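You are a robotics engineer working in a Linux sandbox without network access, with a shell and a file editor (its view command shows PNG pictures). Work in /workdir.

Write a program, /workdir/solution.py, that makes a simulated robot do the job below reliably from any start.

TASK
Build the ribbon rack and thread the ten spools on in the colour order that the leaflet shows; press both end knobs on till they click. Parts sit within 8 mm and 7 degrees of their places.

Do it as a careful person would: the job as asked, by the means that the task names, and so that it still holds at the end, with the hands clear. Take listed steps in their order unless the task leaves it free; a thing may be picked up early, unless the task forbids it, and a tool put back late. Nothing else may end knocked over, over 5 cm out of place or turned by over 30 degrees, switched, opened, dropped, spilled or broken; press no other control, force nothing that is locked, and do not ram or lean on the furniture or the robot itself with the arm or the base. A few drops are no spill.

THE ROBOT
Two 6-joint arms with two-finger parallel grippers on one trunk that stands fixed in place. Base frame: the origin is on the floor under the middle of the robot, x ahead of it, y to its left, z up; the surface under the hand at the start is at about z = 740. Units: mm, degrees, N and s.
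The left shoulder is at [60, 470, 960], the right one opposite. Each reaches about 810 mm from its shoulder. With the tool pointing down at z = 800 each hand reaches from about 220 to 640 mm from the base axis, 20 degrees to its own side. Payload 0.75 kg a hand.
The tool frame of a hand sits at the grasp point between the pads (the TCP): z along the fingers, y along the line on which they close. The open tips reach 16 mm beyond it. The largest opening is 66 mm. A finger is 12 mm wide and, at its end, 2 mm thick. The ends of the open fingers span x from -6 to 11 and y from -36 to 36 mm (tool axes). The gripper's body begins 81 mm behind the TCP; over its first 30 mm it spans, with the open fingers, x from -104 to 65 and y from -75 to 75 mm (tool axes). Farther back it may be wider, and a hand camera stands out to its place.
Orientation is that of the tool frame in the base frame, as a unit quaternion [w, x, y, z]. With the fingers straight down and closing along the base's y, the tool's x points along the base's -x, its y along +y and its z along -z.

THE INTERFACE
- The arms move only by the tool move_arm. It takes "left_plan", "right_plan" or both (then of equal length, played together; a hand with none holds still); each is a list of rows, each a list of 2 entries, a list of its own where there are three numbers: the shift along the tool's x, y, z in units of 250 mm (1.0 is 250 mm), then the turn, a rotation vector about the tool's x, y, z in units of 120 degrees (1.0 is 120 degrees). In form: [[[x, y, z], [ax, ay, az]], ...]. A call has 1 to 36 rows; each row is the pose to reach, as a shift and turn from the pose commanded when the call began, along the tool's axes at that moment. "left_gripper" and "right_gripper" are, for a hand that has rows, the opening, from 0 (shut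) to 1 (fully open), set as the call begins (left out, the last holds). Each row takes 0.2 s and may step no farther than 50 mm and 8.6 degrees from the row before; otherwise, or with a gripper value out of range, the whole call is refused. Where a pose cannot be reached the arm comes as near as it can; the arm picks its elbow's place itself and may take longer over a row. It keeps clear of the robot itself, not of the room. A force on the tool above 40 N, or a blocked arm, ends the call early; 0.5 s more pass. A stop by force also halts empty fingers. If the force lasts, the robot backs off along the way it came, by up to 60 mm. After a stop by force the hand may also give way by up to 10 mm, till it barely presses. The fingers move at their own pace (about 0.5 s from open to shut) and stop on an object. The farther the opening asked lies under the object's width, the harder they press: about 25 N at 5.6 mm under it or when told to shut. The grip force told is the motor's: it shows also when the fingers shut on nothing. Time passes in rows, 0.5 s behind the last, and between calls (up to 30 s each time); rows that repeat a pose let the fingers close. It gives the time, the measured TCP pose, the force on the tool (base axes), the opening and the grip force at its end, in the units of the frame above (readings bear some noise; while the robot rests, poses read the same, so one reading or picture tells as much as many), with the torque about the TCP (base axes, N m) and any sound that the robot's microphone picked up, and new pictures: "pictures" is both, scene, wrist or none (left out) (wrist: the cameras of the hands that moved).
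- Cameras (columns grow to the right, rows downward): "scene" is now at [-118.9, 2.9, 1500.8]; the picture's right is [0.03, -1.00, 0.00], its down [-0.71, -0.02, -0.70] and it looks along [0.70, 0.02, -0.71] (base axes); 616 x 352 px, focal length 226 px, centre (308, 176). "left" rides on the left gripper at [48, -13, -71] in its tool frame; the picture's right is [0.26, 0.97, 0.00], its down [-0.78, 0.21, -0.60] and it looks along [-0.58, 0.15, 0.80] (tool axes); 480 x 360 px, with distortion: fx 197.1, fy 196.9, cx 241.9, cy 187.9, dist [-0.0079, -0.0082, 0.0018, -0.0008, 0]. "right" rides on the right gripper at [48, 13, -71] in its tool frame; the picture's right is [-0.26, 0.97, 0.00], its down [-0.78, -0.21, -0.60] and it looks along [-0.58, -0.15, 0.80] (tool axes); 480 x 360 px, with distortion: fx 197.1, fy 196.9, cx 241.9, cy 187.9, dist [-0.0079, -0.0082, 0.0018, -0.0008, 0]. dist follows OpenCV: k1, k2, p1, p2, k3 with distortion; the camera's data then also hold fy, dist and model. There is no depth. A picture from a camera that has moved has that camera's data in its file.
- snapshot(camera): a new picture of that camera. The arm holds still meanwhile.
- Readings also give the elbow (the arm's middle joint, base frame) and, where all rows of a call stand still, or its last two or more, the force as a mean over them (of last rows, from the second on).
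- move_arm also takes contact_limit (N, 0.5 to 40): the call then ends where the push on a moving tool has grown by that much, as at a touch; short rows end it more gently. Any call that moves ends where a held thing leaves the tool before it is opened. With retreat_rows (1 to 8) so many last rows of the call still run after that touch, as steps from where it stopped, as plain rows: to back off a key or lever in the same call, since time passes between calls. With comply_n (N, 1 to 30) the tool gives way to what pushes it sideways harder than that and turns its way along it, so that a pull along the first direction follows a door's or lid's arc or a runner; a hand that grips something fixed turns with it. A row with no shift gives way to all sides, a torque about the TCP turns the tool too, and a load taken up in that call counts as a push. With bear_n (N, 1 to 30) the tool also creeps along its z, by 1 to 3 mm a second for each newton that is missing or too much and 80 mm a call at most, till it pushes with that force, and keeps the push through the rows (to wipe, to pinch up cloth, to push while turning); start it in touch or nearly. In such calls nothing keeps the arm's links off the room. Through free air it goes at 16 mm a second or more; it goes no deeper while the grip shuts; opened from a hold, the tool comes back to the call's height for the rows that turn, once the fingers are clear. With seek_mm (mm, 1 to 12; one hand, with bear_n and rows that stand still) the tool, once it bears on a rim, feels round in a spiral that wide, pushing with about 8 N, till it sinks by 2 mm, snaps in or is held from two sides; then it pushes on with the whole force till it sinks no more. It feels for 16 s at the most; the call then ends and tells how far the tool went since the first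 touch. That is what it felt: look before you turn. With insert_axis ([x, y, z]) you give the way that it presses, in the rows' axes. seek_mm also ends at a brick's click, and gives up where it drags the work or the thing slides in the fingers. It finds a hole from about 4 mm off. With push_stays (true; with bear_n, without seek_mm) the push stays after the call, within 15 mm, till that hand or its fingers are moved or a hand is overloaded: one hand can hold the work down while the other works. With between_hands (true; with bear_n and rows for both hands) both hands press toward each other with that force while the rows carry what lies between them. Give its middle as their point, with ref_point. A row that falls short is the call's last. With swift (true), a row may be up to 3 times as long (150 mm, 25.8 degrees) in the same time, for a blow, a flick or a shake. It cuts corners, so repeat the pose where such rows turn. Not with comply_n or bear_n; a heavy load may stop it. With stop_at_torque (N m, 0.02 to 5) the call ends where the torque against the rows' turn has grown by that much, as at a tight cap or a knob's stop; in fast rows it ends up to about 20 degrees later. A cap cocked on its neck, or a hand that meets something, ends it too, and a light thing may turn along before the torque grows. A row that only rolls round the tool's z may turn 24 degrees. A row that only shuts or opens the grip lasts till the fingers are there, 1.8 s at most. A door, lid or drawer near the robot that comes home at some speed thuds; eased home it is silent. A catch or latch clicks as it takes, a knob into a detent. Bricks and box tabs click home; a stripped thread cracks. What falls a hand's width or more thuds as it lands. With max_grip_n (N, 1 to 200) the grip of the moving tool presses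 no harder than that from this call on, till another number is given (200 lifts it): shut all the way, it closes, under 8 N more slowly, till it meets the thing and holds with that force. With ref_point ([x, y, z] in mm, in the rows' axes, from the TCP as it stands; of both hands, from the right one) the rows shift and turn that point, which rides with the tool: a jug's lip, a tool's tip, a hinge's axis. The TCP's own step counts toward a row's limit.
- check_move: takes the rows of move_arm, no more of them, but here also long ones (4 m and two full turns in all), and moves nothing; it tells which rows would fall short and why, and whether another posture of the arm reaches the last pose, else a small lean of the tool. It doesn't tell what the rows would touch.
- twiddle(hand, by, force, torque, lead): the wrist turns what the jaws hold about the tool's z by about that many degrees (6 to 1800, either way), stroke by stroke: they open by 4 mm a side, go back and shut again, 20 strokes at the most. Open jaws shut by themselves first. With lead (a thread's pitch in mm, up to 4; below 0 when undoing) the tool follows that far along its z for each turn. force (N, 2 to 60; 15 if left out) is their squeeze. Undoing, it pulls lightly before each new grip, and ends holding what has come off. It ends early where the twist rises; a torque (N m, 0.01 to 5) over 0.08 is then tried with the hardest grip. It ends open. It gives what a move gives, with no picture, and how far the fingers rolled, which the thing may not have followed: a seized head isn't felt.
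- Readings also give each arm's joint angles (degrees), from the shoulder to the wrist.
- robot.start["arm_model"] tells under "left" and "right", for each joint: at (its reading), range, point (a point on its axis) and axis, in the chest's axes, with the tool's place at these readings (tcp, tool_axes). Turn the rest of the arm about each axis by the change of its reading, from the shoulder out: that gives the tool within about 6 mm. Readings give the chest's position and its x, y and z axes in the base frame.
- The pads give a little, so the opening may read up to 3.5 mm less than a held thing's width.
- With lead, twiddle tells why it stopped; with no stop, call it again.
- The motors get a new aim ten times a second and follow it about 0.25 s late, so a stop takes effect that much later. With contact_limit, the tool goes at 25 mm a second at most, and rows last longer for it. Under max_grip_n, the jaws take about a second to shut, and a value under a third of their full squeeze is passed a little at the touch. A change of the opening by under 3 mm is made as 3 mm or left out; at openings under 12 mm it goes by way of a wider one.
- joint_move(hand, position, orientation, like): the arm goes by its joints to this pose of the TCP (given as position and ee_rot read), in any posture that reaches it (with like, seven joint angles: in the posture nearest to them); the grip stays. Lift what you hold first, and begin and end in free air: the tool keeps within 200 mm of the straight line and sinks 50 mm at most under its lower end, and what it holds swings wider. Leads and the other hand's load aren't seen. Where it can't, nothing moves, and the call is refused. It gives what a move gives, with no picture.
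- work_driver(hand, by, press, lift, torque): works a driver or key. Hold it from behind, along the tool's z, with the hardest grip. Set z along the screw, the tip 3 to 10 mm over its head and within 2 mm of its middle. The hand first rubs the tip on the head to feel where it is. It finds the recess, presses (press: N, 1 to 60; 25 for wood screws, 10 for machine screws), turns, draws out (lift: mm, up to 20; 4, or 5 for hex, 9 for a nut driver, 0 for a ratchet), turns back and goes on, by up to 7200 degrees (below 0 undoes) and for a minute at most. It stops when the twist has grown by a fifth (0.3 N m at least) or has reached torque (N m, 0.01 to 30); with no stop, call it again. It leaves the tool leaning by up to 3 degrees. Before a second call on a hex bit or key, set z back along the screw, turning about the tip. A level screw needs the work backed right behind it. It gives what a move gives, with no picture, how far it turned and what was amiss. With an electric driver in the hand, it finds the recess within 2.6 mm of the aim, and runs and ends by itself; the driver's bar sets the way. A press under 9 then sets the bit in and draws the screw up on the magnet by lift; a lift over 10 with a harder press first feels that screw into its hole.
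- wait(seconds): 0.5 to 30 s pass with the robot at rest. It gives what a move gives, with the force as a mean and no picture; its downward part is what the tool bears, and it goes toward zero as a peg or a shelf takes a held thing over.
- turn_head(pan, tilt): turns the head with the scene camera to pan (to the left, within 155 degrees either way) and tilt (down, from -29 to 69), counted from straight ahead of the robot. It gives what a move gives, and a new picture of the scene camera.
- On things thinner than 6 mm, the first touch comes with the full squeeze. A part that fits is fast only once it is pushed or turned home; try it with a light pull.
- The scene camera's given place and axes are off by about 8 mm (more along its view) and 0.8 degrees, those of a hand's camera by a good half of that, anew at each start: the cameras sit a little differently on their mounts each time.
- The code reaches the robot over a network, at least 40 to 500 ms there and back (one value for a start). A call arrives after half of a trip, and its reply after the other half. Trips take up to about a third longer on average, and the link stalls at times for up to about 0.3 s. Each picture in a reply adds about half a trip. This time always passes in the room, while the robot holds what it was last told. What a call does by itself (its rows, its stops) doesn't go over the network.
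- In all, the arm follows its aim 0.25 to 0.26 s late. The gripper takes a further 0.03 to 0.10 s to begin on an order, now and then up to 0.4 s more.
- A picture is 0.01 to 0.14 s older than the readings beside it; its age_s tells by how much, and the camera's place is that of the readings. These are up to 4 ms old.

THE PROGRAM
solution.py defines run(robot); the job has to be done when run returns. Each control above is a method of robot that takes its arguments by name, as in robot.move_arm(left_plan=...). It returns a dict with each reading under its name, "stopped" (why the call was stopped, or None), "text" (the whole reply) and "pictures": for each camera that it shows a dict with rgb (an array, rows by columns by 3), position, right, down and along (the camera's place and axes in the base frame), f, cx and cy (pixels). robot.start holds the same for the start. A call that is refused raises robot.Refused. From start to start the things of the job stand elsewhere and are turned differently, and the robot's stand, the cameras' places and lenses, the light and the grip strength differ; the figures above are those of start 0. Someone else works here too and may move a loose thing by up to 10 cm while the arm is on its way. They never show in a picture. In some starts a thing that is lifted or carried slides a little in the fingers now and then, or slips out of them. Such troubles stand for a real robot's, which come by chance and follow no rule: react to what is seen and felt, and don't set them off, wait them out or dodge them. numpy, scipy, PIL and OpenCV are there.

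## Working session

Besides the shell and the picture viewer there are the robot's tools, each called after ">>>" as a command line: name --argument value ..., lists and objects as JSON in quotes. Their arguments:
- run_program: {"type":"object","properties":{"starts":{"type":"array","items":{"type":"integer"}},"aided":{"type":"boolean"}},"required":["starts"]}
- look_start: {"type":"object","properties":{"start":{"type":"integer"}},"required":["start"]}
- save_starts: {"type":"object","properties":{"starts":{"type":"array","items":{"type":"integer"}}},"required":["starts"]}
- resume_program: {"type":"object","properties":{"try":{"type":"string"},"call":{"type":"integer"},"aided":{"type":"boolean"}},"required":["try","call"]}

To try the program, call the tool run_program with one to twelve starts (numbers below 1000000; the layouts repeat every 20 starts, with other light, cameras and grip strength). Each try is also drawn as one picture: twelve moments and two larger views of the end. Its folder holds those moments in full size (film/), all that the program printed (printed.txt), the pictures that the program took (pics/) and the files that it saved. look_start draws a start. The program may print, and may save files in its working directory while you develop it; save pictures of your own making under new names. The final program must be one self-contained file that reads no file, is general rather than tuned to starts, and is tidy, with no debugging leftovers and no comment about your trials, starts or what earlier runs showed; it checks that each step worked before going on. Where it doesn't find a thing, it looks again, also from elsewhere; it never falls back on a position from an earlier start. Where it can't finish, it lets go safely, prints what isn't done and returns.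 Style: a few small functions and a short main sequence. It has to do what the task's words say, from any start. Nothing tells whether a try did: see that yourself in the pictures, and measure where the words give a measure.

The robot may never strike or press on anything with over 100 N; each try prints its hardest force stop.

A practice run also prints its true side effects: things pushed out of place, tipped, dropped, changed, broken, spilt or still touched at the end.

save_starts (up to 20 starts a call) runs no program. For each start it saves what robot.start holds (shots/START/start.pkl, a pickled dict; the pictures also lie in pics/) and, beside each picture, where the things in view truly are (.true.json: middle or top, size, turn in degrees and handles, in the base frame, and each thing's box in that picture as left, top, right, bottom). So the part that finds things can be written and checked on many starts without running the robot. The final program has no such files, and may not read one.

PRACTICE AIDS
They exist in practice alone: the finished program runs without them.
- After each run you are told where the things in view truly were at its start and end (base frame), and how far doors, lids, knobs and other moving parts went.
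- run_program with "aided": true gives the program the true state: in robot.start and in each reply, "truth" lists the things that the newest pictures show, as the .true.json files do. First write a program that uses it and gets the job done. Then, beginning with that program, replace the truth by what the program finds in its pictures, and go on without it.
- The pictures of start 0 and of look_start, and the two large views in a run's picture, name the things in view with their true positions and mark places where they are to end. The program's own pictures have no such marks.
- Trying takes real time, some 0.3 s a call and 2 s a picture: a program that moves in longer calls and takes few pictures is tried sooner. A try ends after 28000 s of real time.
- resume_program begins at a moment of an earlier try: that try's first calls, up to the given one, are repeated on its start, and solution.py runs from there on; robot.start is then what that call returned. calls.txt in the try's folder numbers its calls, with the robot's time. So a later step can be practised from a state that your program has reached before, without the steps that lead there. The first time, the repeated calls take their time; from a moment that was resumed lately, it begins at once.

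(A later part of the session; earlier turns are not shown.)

View /workdir/view/k7006.png

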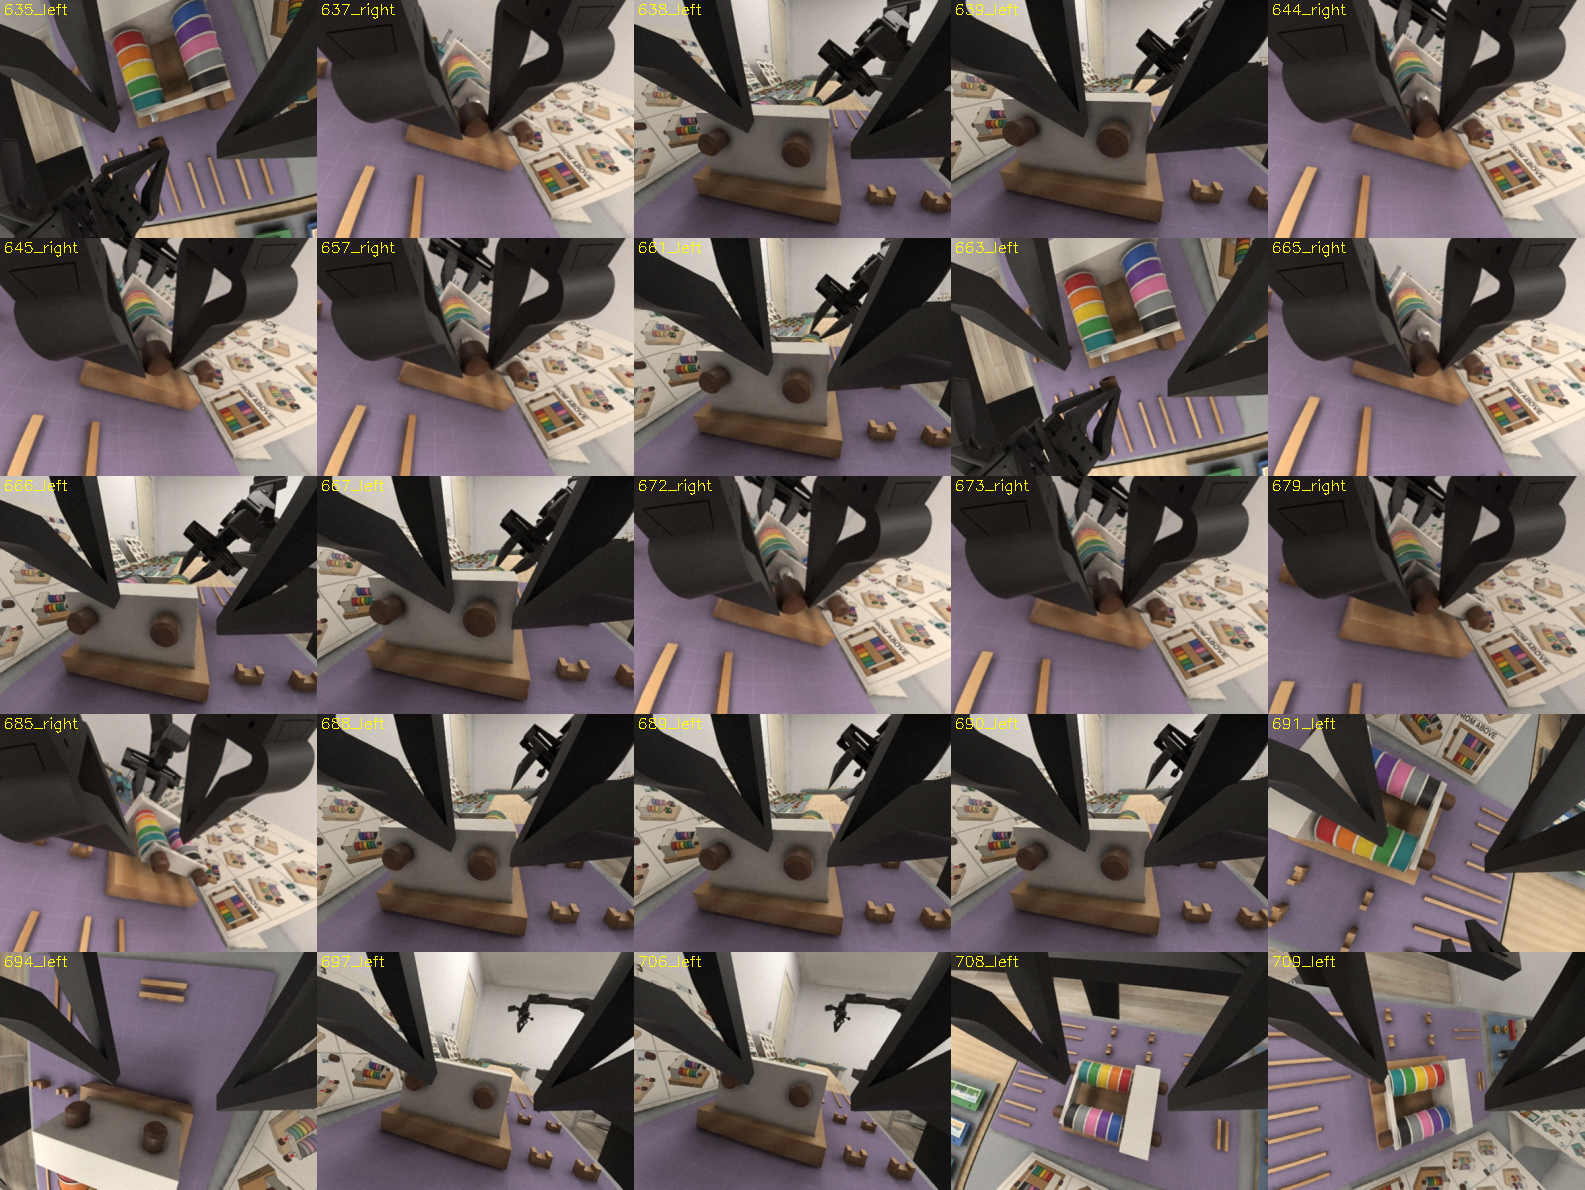

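>>> run_program --starts '[7001,7005,7007,7009,7011,7013,7016,7017,8006,8015]'

```text
start 7001: the program ran to its end; ended at 1178 s after 555 calls; force stops 0; side effects: none; picture: runs/058_start7001/film.png
truly, at the start (base frame, mm): white upright middle [521.0, 180.0, 797.0], turned 138.0 degrees; headed rod middle [342.0, 4.0, 767.0], turned 0.0 degrees; blue ribbon spool middle [471.0, -205.0, 772.0], turned 0.0 degrees; purple ribbon spool middle [388.0, -261.0, 772.0], turned 0.0 degrees; pink ribbon spool middle [554.0, -205.0, 772.0], turned 0.0 degrees; grey ribbon spool middle [388.0, -149.0, 772.0], turned 0.0 degrees; black ribbon spool middle [305.0, -205.0, 772.0], turned 0.0 degrees; headed rod middle [286.0, 4.0, 767.0], turned 0.0 degrees; red ribbon spool middle [554.0, -261.0, 772.0], turned 0.0 degrees; orange ribbon spool middle [305.0, -149.0, 772.0], turned 0.0 degrees; yellow ribbon spool middle [471.0, -261.0, 772.0], turned 0.0 degrees; green ribbon spool middle [305.0, -261.0, 772.0], turned 0.0 degrees; teal ribbon spool middle [388.0, -205.0, 772.0], turned 0.0 degrees; white tie bar middle [376.0, 268.0, 765.0], turned -97.0 degrees; brown end knob middle [325.0, 230.0, 761.0], turned 0.0 degrees; brown end knob middle [325.0, 167.0, 761.0], turned 0.0 degrees
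truly, at the end (base frame, mm): white upright middle [476.0, 56.0, 805.0], turned 90.0 degrees; headed rod middle [519.0, 2.0, 823.0], turned 14.0 degrees; blue ribbon spool middle [519.0, 20.0, 821.0], turned 4.0 degrees; purple ribbon spool middle [518.0, 0.0, 820.0], turned 1.0 degrees; pink ribbon spool middle [518.0, -20.0, 819.0], turned 8.0 degrees; grey ribbon spool middle [518.0, -40.0, 819.0], turned 1.0 degrees; black ribbon spool middle [519.0, -60.0, 818.0], turned 3.0 degrees; headed rod middle [432.0, 2.0, 823.0], turned 13.0 degrees; red ribbon spool middle [432.0, 21.0, 821.0], turned 8.0 degrees; orange ribbon spool middle [432.0, 1.0, 820.0], turned 172.0 degrees; yellow ribbon spool middle [432.0, -19.0, 819.0], turned 172.0 degrees; green ribbon spool middle [432.0, -39.0, 819.0], turned 8.0 degrees; teal ribbon spool middle [431.0, -59.0, 818.0], turned 3.0 degrees; white tie bar middle [475.0, -74.0, 819.0], turned -90.0 degrees; brown end knob middle [431.0, -88.0, 820.0], turned -160.0 degrees; brown end knob middle [519.0, -89.0, 820.0], turned 11.0 degrees
The rack is built.

start 7005: the program ran to its end; ended at 1596 s after 643 calls; force stops 0; side effects: none; picture: runs/058_start7005/film.png
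truly, at the start (base frame, mm): white upright middle [530.0, 351.0, 797.0], turned -90.0 degrees; headed rod middle [392.0, 204.0, 767.0], turned 0.0 degrees; blue ribbon spool middle [521.0, -5.0, 772.0], turned 0.0 degrees; purple ribbon spool middle [438.0, -61.0, 772.0], turned 0.0 degrees; pink ribbon spool middle [604.0, -5.0, 772.0], turned 0.0 degrees; grey ribbon spool middle [438.0, 51.0, 772.0], turned 0.0 degrees; black ribbon spool middle [355.0, -5.0, 772.0], turned 0.0 degrees; headed rod middle [336.0, 204.0, 767.0], turned 0.0 degrees; red ribbon spool middle [604.0, -61.0, 772.0], turned 0.0 degrees; orange ribbon spool middle [355.0, 51.0, 772.0], turned 0.0 degrees; yellow ribbon spool middle [521.0, -61.0, 772.0], turned 0.0 degrees; green ribbon spool middle [355.0, -61.0, 772.0], turned 0.0 degrees; teal ribbon spool middle [438.0, -5.0, 772.0], turned 0.0 degrees; white tie bar middle [530.0, 434.0, 765.0], turned -90.0 degrees; brown end knob middle [375.0, 430.0, 761.0], turned 0.0 degrees; brown end knob middle [375.0, 367.0, 761.0], turned 0.0 degrees
truly, at the end (base frame, mm): white upright middle [525.0, 254.0, 805.0], turned -90.0 degrees; blue ribbon spool middle [568.0, 218.0, 821.0], turned 43.0 degrees; purple ribbon spool middle [568.0, 198.0, 820.0], turned 38.0 degrees; pink ribbon spool middle [568.0, 178.0, 819.0], turned 128.0 degrees; grey ribbon spool middle [567.0, 158.0, 819.0], turned 2.0 degrees; black ribbon spool middle [567.0, 138.0, 818.0], turned 2.0 degrees; headed rod middle [482.0, 200.0, 823.0], turned 15.0 degrees; red ribbon spool middle [482.0, 221.0, 821.0], turned 2.0 degrees; orange ribbon spool middle [482.0, 201.0, 820.0], turned 16.0 degrees; yellow ribbon spool middle [482.0, 178.0, 819.0],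 turned -2.0 degrees; green ribbon spool middle [482.0, 158.0, 819.0], turned 1.0 degrees; teal ribbon spool middle [481.0, 138.0, 818.0], turned 9.0 degrees; white tie bar middle [524.0, 124.0, 819.0], turned 90.0 degrees; brown end knob middle [481.0, 109.0, 820.0], turned -179.0 degrees; brown end knob middle [568.0, 109.0, 820.0], turned -178.0 degrees; large thumb nut middle [360.0, 540.0, 757.0], turned -90.0 degrees
The rack is built.

start 7007: the program ran to its end; ended at 1367 s after 561 calls; force stops 0; side effects: none; picture: runs/058_start7007/film.png
truly, at the start (base frame, mm): white upright middle [480.0, 351.0, 797.0], turned -90.0 degrees; headed rod middle [342.0, 204.0, 767.0], turned 0.0 degrees; blue ribbon spool middle [471.0, -5.0, 772.0], turned 0.0 degrees; purple ribbon spool middle [388.0, -61.0, 772.0], turned 0.0 degrees; pink ribbon spool middle [554.0, -5.0, 772.0], turned 0.0 degrees; grey ribbon spool middle [388.0, 51.0, 772.0], turned 0.0 degrees; black ribbon spool middle [305.0, -5.0, 772.0], turned 0.0 degrees; headed rod middle [286.0, 204.0, 767.0], turned 0.0 degrees; red ribbon spool middle [554.0, -61.0, 772.0], turned 0.0 degrees; orange ribbon spool middle [305.0, 51.0, 772.0], turned 0.0 degrees; yellow ribbon spool middle [471.0, -61.0, 772.0], turned 0.0 degrees; green ribbon spool middle [305.0, -61.0, 772.0], turned 0.0 degrees; teal ribbon spool middle [388.0, -5.0, 772.0], turned 0.0 degrees; white tie bar middle [604.0, 251.0, 765.0], turned -178.0 degrees; brown end knob middle [325.0, 430.0, 761.0], turned 0.0 degrees; brown end knob middle [325.0, 367.0, 761.0], turned 0.0 degrees
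truly, at the end (base frame, mm): white upright middle [475.0, 256.0, 805.0], turned -90.0 degrees; blue ribbon spool middle [518.0, 221.0, 821.0], turned 9.0 degrees; purple ribbon spool middle [517.0, 201.0, 820.0], turned 9.0 degrees; pink ribbon spool middle [517.0, 181.0, 819.0], turned 9.0 degrees; grey ribbon spool middle [517.0, 161.0, 819.0], turned 8.0 degrees; black ribbon spool middle [517.0, 141.0, 818.0], turned 23.0 degrees; red ribbon spool middle [432.0, 220.0, 821.0], turned 2.0 degrees; orange ribbon spool middle [432.0, 200.0, 820.0], turned 9.0 degrees; yellow ribbon spool middle [431.0, 180.0, 819.0], turned 2.0 degrees; green ribbon spool middle [432.0, 160.0, 819.0], turned 9.0 degrees; teal ribbon spool middle [432.0, 140.0, 818.0], turned 11.0 degrees; white tie bar middle [474.0, 126.0, 819.0], turned -90.0 degrees; brown end knob middle [431.0, 111.0, 820.0], turned -179.0 degrees; brown end knob middle [517.0, 111.0, 820.0], turned 180.0 degrees; large thumb nut middle [310.0, 540.0, 757.0], turned -90.0 degrees; orange hand wheel middle [490.0, 541.0, 774.0], turned 0.0 degrees
The rack is built.

start 7009: the program ran to its end; ended at 1846 s after 746 calls; force stops 0; side effects: none; picture: runs/058_start7009/film.png
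truly, at the start (base frame, mm): white upright middle [580.0, 251.0, 797.0], turned -90.0 degrees; headed rod middle [442.0, 104.0, 767.0], turned 0.0 degrees; blue ribbon spool middle [571.0, -105.0, 772.0], turned 0.0 degrees; purple ribbon spool middle [488.0, -161.0, 772.0], turned 0.0 degrees; pink ribbon spool middle [654.0, -105.0, 772.0], turned 0.0 degrees; grey ribbon spool middle [488.0, -49.0, 772.0], turned 0.0 degrees; black ribbon spool middle [405.0, -105.0, 772.0], turned 0.0 degrees; headed rod middle [386.0, 104.0, 767.0], turned 0.0 degrees; red ribbon spool middle [654.0, -161.0, 772.0], turned 0.0 degrees; orange ribbon spool middle [405.0, -49.0, 772.0], turned 0.0 degrees; yellow ribbon spool middle [571.0, -161.0, 772.0], turned 0.0 degrees; green ribbon spool middle [405.0, -161.0, 772.0], turned 0.0 degrees; teal ribbon spool middle [488.0, -105.0, 772.0], turned 0.0 degrees; white tie bar middle [580.0, 334.0, 765.0], turned -90.0 degrees; brown end knob middle [425.0, 330.0, 761.0], turned 0.0 degrees; brown end knob middle [425.0, 267.0, 761.0], turned 0.0 degrees
truly, at the end (base frame, mm): white upright middle [576.0, 155.0, 805.0], turned -90.0 degrees; headed rod middle [619.0, 102.0, 823.0], turned 167.0 degrees; blue ribbon spool middle [618.0, 121.0, 821.0], turned 4.0 degrees; purple ribbon spool middle [619.0, 101.0, 820.0], turned 4.0 degrees; pink ribbon spool middle [619.0, 80.0, 819.0], turned 173.0 degrees; grey ribbon spool middle [619.0, 60.0, 819.0], turned 3.0 degrees; black ribbon spool middle [619.0, 40.0, 818.0], turned 1.0 degrees; headed rod middle [532.0, 102.0, 823.0], turned 12.0 degrees; red ribbon spool middle [532.0, 120.0, 821.0], turned 7.0 degrees; orange ribbon spool middle [532.0, 100.0, 820.0],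 turned 3.0 degrees; yellow ribbon spool middle [532.0, 80.0, 819.0], turned 4.0 degrees; green ribbon spool middle [532.0, 59.0, 819.0], turned 8.0 degrees; teal ribbon spool middle [531.0, 39.0, 818.0], turned 2.0 degrees; white tie bar middle [575.0, 25.0, 819.0], turned -90.0 degrees; brown end knob middle [531.0, 11.0, 820.0], turned -179.0 degrees; brown end knob middle [619.0, 11.0, 820.0], turned -180.0 degrees
Trouble: the far knob does not click.
Trouble: the far knob does not click.
The rack is built.

start 7011: the program ran to its end; ended at 1801 s after 780 calls; force stops 0; side effects: none; picture: runs/058_start7011/film.png
truly, at the start (base frame, mm): white upright middle [501.0, 308.0, 797.0], turned -77.0 degrees; headed rod middle [342.0, 154.0, 767.0], turned 0.0 degrees; blue ribbon spool middle [471.0, -55.0, 772.0], turned 0.0 degrees; purple ribbon spool middle [388.0, -111.0, 772.0], turned 0.0 degrees; pink ribbon spool middle [554.0, -55.0, 772.0], turned 0.0 degrees; grey ribbon spool middle [388.0, 1.0, 772.0], turned 0.0 degrees; black ribbon spool middle [305.0, -55.0, 772.0], turned 0.0 degrees; headed rod middle [286.0, 154.0, 767.0], turned 0.0 degrees; red ribbon spool middle [554.0, -111.0, 772.0], turned 0.0 degrees; orange ribbon spool middle [305.0, 1.0, 772.0], turned 0.0 degrees; yellow ribbon spool middle [471.0, -111.0, 772.0], turned 0.0 degrees; green ribbon spool middle [305.0, -111.0, 772.0], turned 0.0 degrees; teal ribbon spool middle [388.0, -55.0, 772.0], turned 0.0 degrees; white tie bar middle [392.0, 364.0, 765.0], turned -1.0 degrees; brown end knob middle [325.0, 380.0, 761.0], turned 0.0 degrees; brown end knob middle [325.0, 317.0, 761.0], turned 0.0 degrees
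truly, at the end (base frame, mm): white upright middle [476.0, 203.0, 805.0], turned -90.0 degrees; blue ribbon spool middle [518.0, 169.0, 821.0], turned 8.0 degrees; purple ribbon spool middle [518.0, 149.0, 820.0], turned 8.0 degrees; pink ribbon spool middle [518.0, 128.0, 819.0], turned 2.0 degrees; grey ribbon spool middle [517.0, 109.0, 819.0], turned 1.0 degrees; black ribbon spool middle [517.0, 88.0, 818.0], turned 2.0 degrees; red ribbon spool middle [432.0, 169.0, 821.0], turned 1.0 degrees; orange ribbon spool middle [431.0, 149.0, 820.0], turned 171.0 degrees; yellow ribbon spool middle [431.0, 129.0, 819.0], turned 6.0 degrees; green ribbon spool middle [431.0, 109.0, 819.0], turned 48.0 degrees; teal ribbon spool middle [430.0, 88.0, 818.0], turned 4.0 degrees; white tie bar middle [474.0, 73.0, 819.0], turned 89.0 degrees; brown end knob middle [430.0, 59.0, 820.0], turned -60.0 degrees; brown end knob middle [517.0, 58.0, 820.0], turned -178.0 degrees; large thumb nut middle [310.0, 490.0, 757.0], turned -90.0 degrees; black rubber roller middle [403.0, 551.0, 765.0], turned 0.0 degrees
Trouble: the near knob does not go on its rod.
Trouble: the near knob does not go on its rod.
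The rack is built.

start 7013: the program ran to its end; ended at 1371 s after 593 calls; force stops 0; side effects: none; picture: runs/058_start7013/film.png
truly, at the start (base frame, mm): white upright middle [468.0, 263.0, 797.0], turned 71.0 degrees; headed rod middle [342.0, 104.0, 767.0], turned 0.0 degrees; blue ribbon spool middle [471.0, -105.0, 772.0], turned 0.0 degrees; purple ribbon spool middle [388.0, -161.0, 772.0], turned 0.0 degrees; pink ribbon spool middle [554.0, -105.0, 772.0], turned 0.0 degrees; grey ribbon spool middle [388.0, -49.0, 772.0], turned 0.0 degrees; black ribbon spool middle [305.0, -105.0, 772.0], turned 0.0 degrees; headed rod middle [286.0, 104.0, 767.0], turned 0.0 degrees; red ribbon spool middle [554.0, -161.0, 772.0], turned 0.0 degrees; orange ribbon spool middle [305.0, -49.0, 772.0], turned 0.0 degrees; yellow ribbon spool middle [471.0, -161.0, 772.0], turned 0.0 degrees; green ribbon spool middle [305.0, -161.0, 772.0], turned 0.0 degrees; teal ribbon spool middle [388.0, -105.0, 772.0], turned 0.0 degrees; white tie bar middle [513.0, 370.0, 765.0], turned -100.0 degrees; brown end knob middle [325.0, 330.0, 761.0], turned 0.0 degrees; brown end knob middle [325.0, 267.0, 761.0], turned 0.0 degrees
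truly, at the end (base frame, mm): white upright middle [475.0, 156.0, 805.0], turned -90.0 degrees; headed rod middle [518.0, 102.0, 823.0], turned 166.0 degrees; blue ribbon spool middle [518.0, 121.0, 821.0], turned 4.0 degrees; purple ribbon spool middle [518.0, 101.0, 820.0], turned 3.0 degrees; pink ribbon spool middle [518.0, 81.0, 819.0], turned 3.0 degrees; grey ribbon spool middle [518.0, 61.0, 819.0], turned 3.0 degrees; black ribbon spool middle [517.0, 41.0, 818.0], turned 2.0 degrees; headed rod middle [432.0, 102.0, 823.0], turned 14.0 degrees; red ribbon spool middle [432.0, 120.0, 821.0], turned 4.0 degrees; orange ribbon spool middle [432.0, 100.0, 820.0], turned 8.0 degrees; yellow ribbon spool middle [431.0, 80.0, 819.0], turned 171.0 degrees; green ribbon spool middle [432.0, 60.0, 819.0], turned 171.0 degrees; teal ribbon spool middle [431.0, 40.0, 818.0], turned 8.0 degrees; white tie bar middle [475.0, 26.0, 819.0], turned 90.0 degrees; brown end knob middle [431.0, 11.0, 820.0], turned -176.0 degrees; brown end knob middle [517.0, 11.0, 820.0], turned -176.0 degrees
The rack is built.

start 7016: the program ran to its end; ended at 1262 s after 560 calls; force stops 0; side effects: none; picture: runs/058_start7016/film.png
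truly, at the start (base frame, mm): white upright middle [480.0, 251.0, 797.0], turned -90.0 degrees; headed rod middle [342.0, 104.0, 767.0], turned 0.0 degrees; blue ribbon spool middle [471.0, -105.0, 772.0], turned 0.0 degrees; purple ribbon spool middle [388.0, -161.0, 772.0], turned 0.0 degrees; pink ribbon spool middle [554.0, -105.0, 772.0], turned 0.0 degrees; grey ribbon spool middle [388.0, -49.0, 772.0], turned 0.0 degrees; black ribbon spool middle [305.0, -105.0, 772.0], turned 0.0 degrees; headed rod middle [286.0, 104.0, 767.0], turned 0.0 degrees; red ribbon spool middle [554.0, -161.0, 772.0], turned 0.0 degrees; orange ribbon spool middle [305.0, -49.0, 772.0], turned 0.0 degrees; yellow ribbon spool middle [471.0, -161.0, 772.0], turned 0.0 degrees; green ribbon spool middle [305.0, -161.0, 772.0], turned 0.0 degrees; teal ribbon spool middle [388.0, -105.0, 772.0], turned 0.0 degrees; white tie bar middle [574.0, 350.0, 765.0], turned 114.0 degrees; brown end knob middle [325.0, 330.0, 761.0], turned 0.0 degrees; brown end knob middle [325.0, 267.0, 761.0], turned 0.0 degrees
truly, at the end (base frame, mm): white upright middle [475.0, 156.0, 805.0], turned -90.0 degrees; headed rod middle [518.0, 102.0, 823.0], turned 167.0 degrees; blue ribbon spool middle [518.0, 121.0, 821.0], turned 4.0 degrees; purple ribbon spool middle [517.0, 101.0, 820.0], turned 4.0 degrees; pink ribbon spool middle [517.0, 81.0, 819.0], turned 2.0 degrees; grey ribbon spool middle [517.0, 61.0, 819.0], turned 4.0 degrees; black ribbon spool middle [517.0, 41.0, 818.0], turned 142.0 degrees; headed rod middle [432.0, 102.0, 823.0], turned 12.0 degrees; red ribbon spool middle [432.0, 120.0, 821.0], turned 2.0 degrees; orange ribbon spool middle [432.0, 100.0, 820.0],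 turned 8.0 degrees; yellow ribbon spool middle [431.0, 80.0, 819.0], turned 172.0 degrees; green ribbon spool middle [432.0, 60.0, 819.0], turned 122.0 degrees; teal ribbon spool middle [432.0, 40.0, 818.0], turned 8.0 degrees; white tie bar middle [475.0, 26.0, 819.0], turned 90.0 degrees; brown end knob middle [432.0, 11.0, 820.0], turned -177.0 degrees; brown end knob middle [517.0, 11.0, 820.0], turned -177.0 degrees
The rack is built.

start 7017: the program ran to its end; ended at 1268 s after 592 calls; force stops 0; side effects: none; picture: runs/058_start7017/film.png
truly, at the start (base frame, mm): white upright middle [580.0, 201.0, 797.0], turned -90.0 degrees; headed rod middle [442.0, 54.0, 767.0], turned 0.0 degrees; blue ribbon spool middle [571.0, -155.0, 772.0], turned 0.0 degrees; purple ribbon spool middle [488.0, -211.0, 772.0], turned 0.0 degrees; pink ribbon spool middle [654.0, -155.0, 772.0], turned 0.0 degrees; grey ribbon spool middle [488.0, -99.0, 772.0], turned 0.0 degrees; black ribbon spool middle [405.0, -155.0, 772.0], turned 0.0 degrees; headed rod middle [386.0, 54.0, 767.0], turned 0.0 degrees; red ribbon spool middle [654.0, -211.0, 772.0], turned 0.0 degrees; orange ribbon spool middle [405.0, -99.0, 772.0], turned 0.0 degrees; yellow ribbon spool middle [571.0, -211.0, 772.0], turned 0.0 degrees; green ribbon spool middle [405.0, -211.0, 772.0], turned 0.0 degrees; teal ribbon spool middle [488.0, -155.0, 772.0], turned 0.0 degrees; white tie bar middle [549.0, 299.0, 765.0], turned -89.0 degrees; brown end knob middle [425.0, 280.0, 761.0], turned 0.0 degrees; brown end knob middle [425.0, 217.0, 761.0], turned 0.0 degrees
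truly, at the end (base frame, mm): white upright middle [576.0, 106.0, 805.0], turned -90.0 degrees; headed rod middle [618.0, 52.0, 823.0], turned 4.0 degrees; blue ribbon spool middle [618.0, 71.0, 821.0], turned 3.0 degrees; purple ribbon spool middle [618.0, 51.0, 820.0], turned 3.0 degrees; pink ribbon spool middle [618.0, 31.0, 819.0], turned 4.0 degrees; grey ribbon spool middle [617.0, 11.0, 819.0], turned 3.0 degrees; black ribbon spool middle [617.0, -9.0, 818.0], turned 3.0 degrees; headed rod middle [532.0, 53.0, 823.0], turned 3.0 degrees; red ribbon spool middle [533.0, 71.0, 821.0], turned 8.0 degrees; orange ribbon spool middle [532.0, 51.0, 820.0], turned 3.0 degrees; yellow ribbon spool middle [532.0, 31.0, 819.0], turned 3.0 degrees; green ribbon spool middle [531.0, 11.0, 819.0], turned 91.0 degrees; teal ribbon spool middle [531.0, -9.0, 818.0], turned 3.0 degrees; white tie bar middle [574.0, -24.0, 819.0], turned 90.0 degrees; brown end knob middle [531.0, -38.0, 820.0], turned -177.0 degrees; brown end knob middle [617.0, -39.0, 820.0], turned -179.0 degrees
The rack is built.

start 8006: the program ran to its end; ended at 1718 s after 664 calls; force stops 0; side effects: none; picture: runs/058_start8006/film.png
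truly, at the start (base frame, mm): white upright middle [530.0, 351.0, 797.0], turned -90.0 degrees; headed rod middle [392.0, 204.0, 767.0], turned 0.0 degrees; blue ribbon spool middle [521.0, -5.0, 772.0], turned 0.0 degrees; purple ribbon spool middle [438.0, -61.0, 772.0], turned 0.0 degrees; pink ribbon spool middle [604.0, -5.0, 772.0], turned 0.0 degrees; grey ribbon spool middle [438.0, 51.0, 772.0], turned 0.0 degrees; black ribbon spool middle [355.0, -5.0, 772.0], turned 0.0 degrees; headed rod middle [336.0, 204.0, 767.0], turned 0.0 degrees; red ribbon spool middle [604.0, -61.0, 772.0], turned 0.0 degrees; orange ribbon spool middle [355.0, 51.0, 772.0], turned 0.0 degrees; yellow ribbon spool middle [521.0, -61.0, 772.0], turned 0.0 degrees; green ribbon spool middle [355.0, -61.0, 772.0], turned 0.0 degrees; teal ribbon spool middle [438.0, -5.0, 772.0], turned 0.0 degrees; white tie bar middle [590.0, 435.0, 765.0], turned 124.0 degrees; brown end knob middle [375.0, 430.0, 761.0], turned 0.0 degrees; brown end knob middle [375.0, 367.0, 761.0], turned 0.0 degrees
truly, at the end (base frame, mm): white upright middle [527.0, 255.0, 805.0], turned -90.0 degrees; blue ribbon spool middle [569.0, 222.0, 821.0], turned 7.0 degrees; purple ribbon spool middle [569.0, 202.0, 820.0], turned 7.0 degrees; pink ribbon spool middle [568.0, 182.0, 819.0], turned 171.0 degrees; grey ribbon spool middle [569.0, 162.0, 819.0], turned 3.0 degrees; black ribbon spool middle [568.0, 142.0, 818.0], turned 2.0 degrees; red ribbon spool middle [483.0, 222.0, 821.0], turned 3.0 degrees; orange ribbon spool middle [483.0, 202.0, 820.0], turned 8.0 degrees; yellow ribbon spool middle [483.0, 182.0, 819.0], turned 1.0 degrees; green ribbon spool middle [483.0, 162.0, 819.0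], turned 8.0 degrees; teal ribbon spool middle [483.0, 142.0, 818.0], turned 8.0 degrees; white tie bar middle [525.0, 127.0, 819.0], turned 90.0 degrees; brown end knob middle [483.0, 111.0, 820.0], turned -177.0 degrees; brown end knob middle [568.0, 110.0, 820.0], turned 171.0 degrees; large thumb nut middle [360.0, 540.0, 757.0], turned -90.0 degrees; large thumb nut middle [360.0, 598.0, 757.0], turned -90.0 degrees
Trouble: the far knob does not click.
The rack is built.

start 8015: the program ran to its end; ended at 1304 s after 612 calls; force stops 2, the hardest at 40 N; side effects: none; picture: runs/058_start8015/film.png
truly, at the start (base frame, mm): white upright middle [480.0, 351.0, 797.0], turned -90.0 degrees; headed rod middle [342.0, 204.0, 767.0], turned 0.0 degrees; blue ribbon spool middle [471.0, -5.0, 772.0], turned 0.0 degrees; purple ribbon spool middle [388.0, -61.0, 772.0], turned 0.0 degrees; pink ribbon spool middle [554.0, -5.0, 772.0], turned 0.0 degrees; grey ribbon spool middle [388.0, 51.0, 772.0], turned 0.0 degrees; black ribbon spool middle [305.0, -5.0, 772.0], turned 0.0 degrees; headed rod middle [286.0, 204.0, 767.0], turned 0.0 degrees; red ribbon spool middle [554.0, -61.0, 772.0], turned 0.0 degrees; orange ribbon spool middle [305.0, 51.0, 772.0], turned 0.0 degrees; yellow ribbon spool middle [471.0, -61.0, 772.0], turned 0.0 degrees; green ribbon spool middle [305.0, -61.0, 772.0], turned 0.0 degrees; teal ribbon spool middle [388.0, -5.0, 772.0], turned 0.0 degrees; white tie bar middle [448.0, 493.0, 753.0], turned 104.0 degrees; brown end knob middle [325.0, 430.0, 761.0], turned 0.0 degrees; brown end knob middle [325.0, 367.0, 761.0], turned 0.0 degrees
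truly, at the end (base frame, mm): white upright middle [473.0, 252.0, 805.0], turned -89.0 degrees; headed rod middle [517.0, 199.0, 823.0], turned 167.0 degrees; blue ribbon spool middle [516.0, 218.0, 821.0], turned 5.0 degrees; purple ribbon spool middle [516.0, 198.0, 820.0], turned 9.0 degrees; pink ribbon spool middle [517.0, 178.0, 819.0], turned 103.0 degrees; grey ribbon spool middle [517.0, 158.0, 819.0], turned 138.0 degrees; black ribbon spool middle [518.0, 138.0, 818.0], turned 4.0 degrees; headed rod middle [431.0, 197.0, 823.0], turned 15.0 degrees; red ribbon spool middle [431.0, 215.0, 821.0], turned 5.0 degrees; orange ribbon spool middle [431.0, 195.0, 820.0], turned 179.0 degrees; yellow ribbon spool middle [432.0, 175.0, 819.0], turned 6.0 degrees; green ribbon spool middle [433.0, 155.0, 819.0], turned 89.0 degrees; teal ribbon spool middle [433.0, 135.0, 818.0], turned 10.0 degrees; white tie bar middle [476.0, 122.0, 819.0], turned -88.0 degrees; brown end knob middle [434.0, 106.0, 820.0], turned -173.0 degrees; brown end knob middle [518.0, 108.0, 820.0], turned -176.0 degrees
The rack is built.
```

```bash
cd /workdir
for d in runs/058_start*; do cmp -s $d/solution.py solution.py || echo "differs $d"; done
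grep -n -E "open\(|pickle|truth|import " solution.py
python - <<'E'
import cv2,glob,numpy as np
ims=[]
for d in sorted(glob.glob('/workdir/runs/058_start*')):
    f=sorted(glob.glob(d+'/pics/*.png'))[-1]
    im=cv2.rotate(cv2.imread(f),cv2.ROTATE_180)[100:340,110:370]
    im=cv2.resize(im,None,fx=1.45,fy=1.45,interpolation=cv2.INTER_CUBIC)
    cv2.putText(im,d.split('start')[-1],(3,18),0,.6,(0,255,255),2); ims.append(im)
while len(ims)%4: ims.append(ims[0]*0)
cv2.imwrite('/workdir/view/end058.png',np.vstack([np.hstack(ims[k:k+4]) for k in range(0,len(ims),4)]))
E
```

```text
7:import contextlib
8:import functools
9:import itertools
11:import cv2
12:import numpy as np
13:from numpy.linalg import inv, norm, solve
14:from scipy.linalg import block_diag
15:from scipy.spatial import ConvexHull
16:from scipy.spatial.transform import Rotation
2187:def still_open(bench):
2204:    name, step, *arguments = still_open(bench)[0]
2222:    while still_open(bench) and in_a_row < 8 and in_all < 30:
2230:    left = ", ".join(step[0] for step in still_open(bench))
```

View /workdir/view/end058.png

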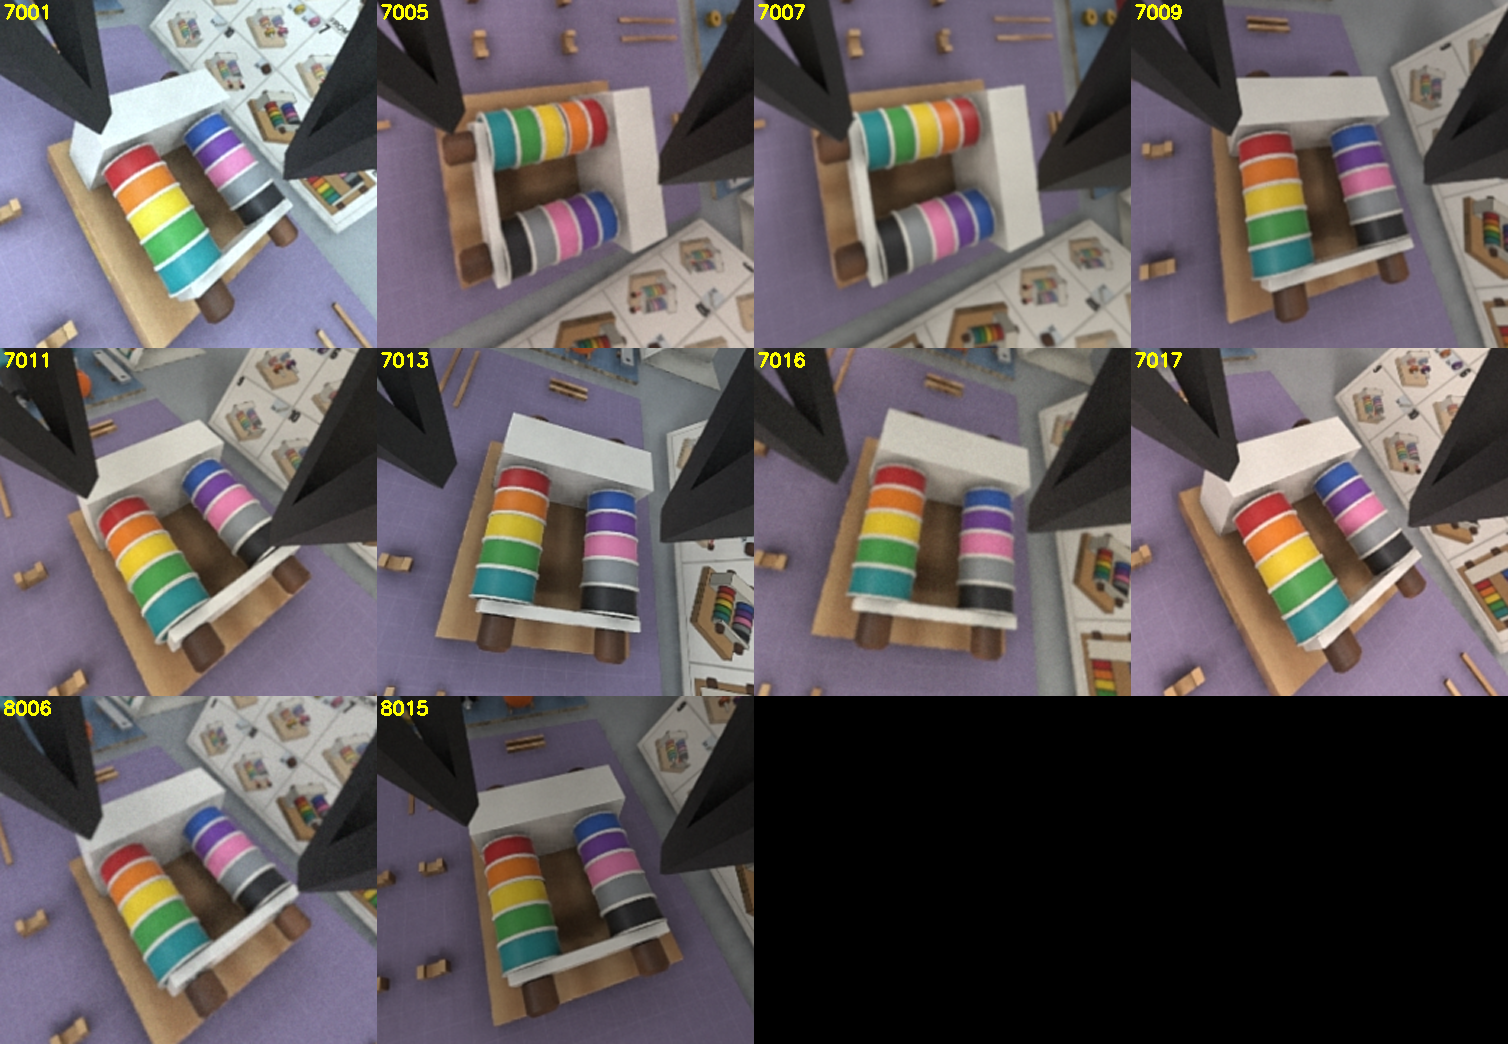

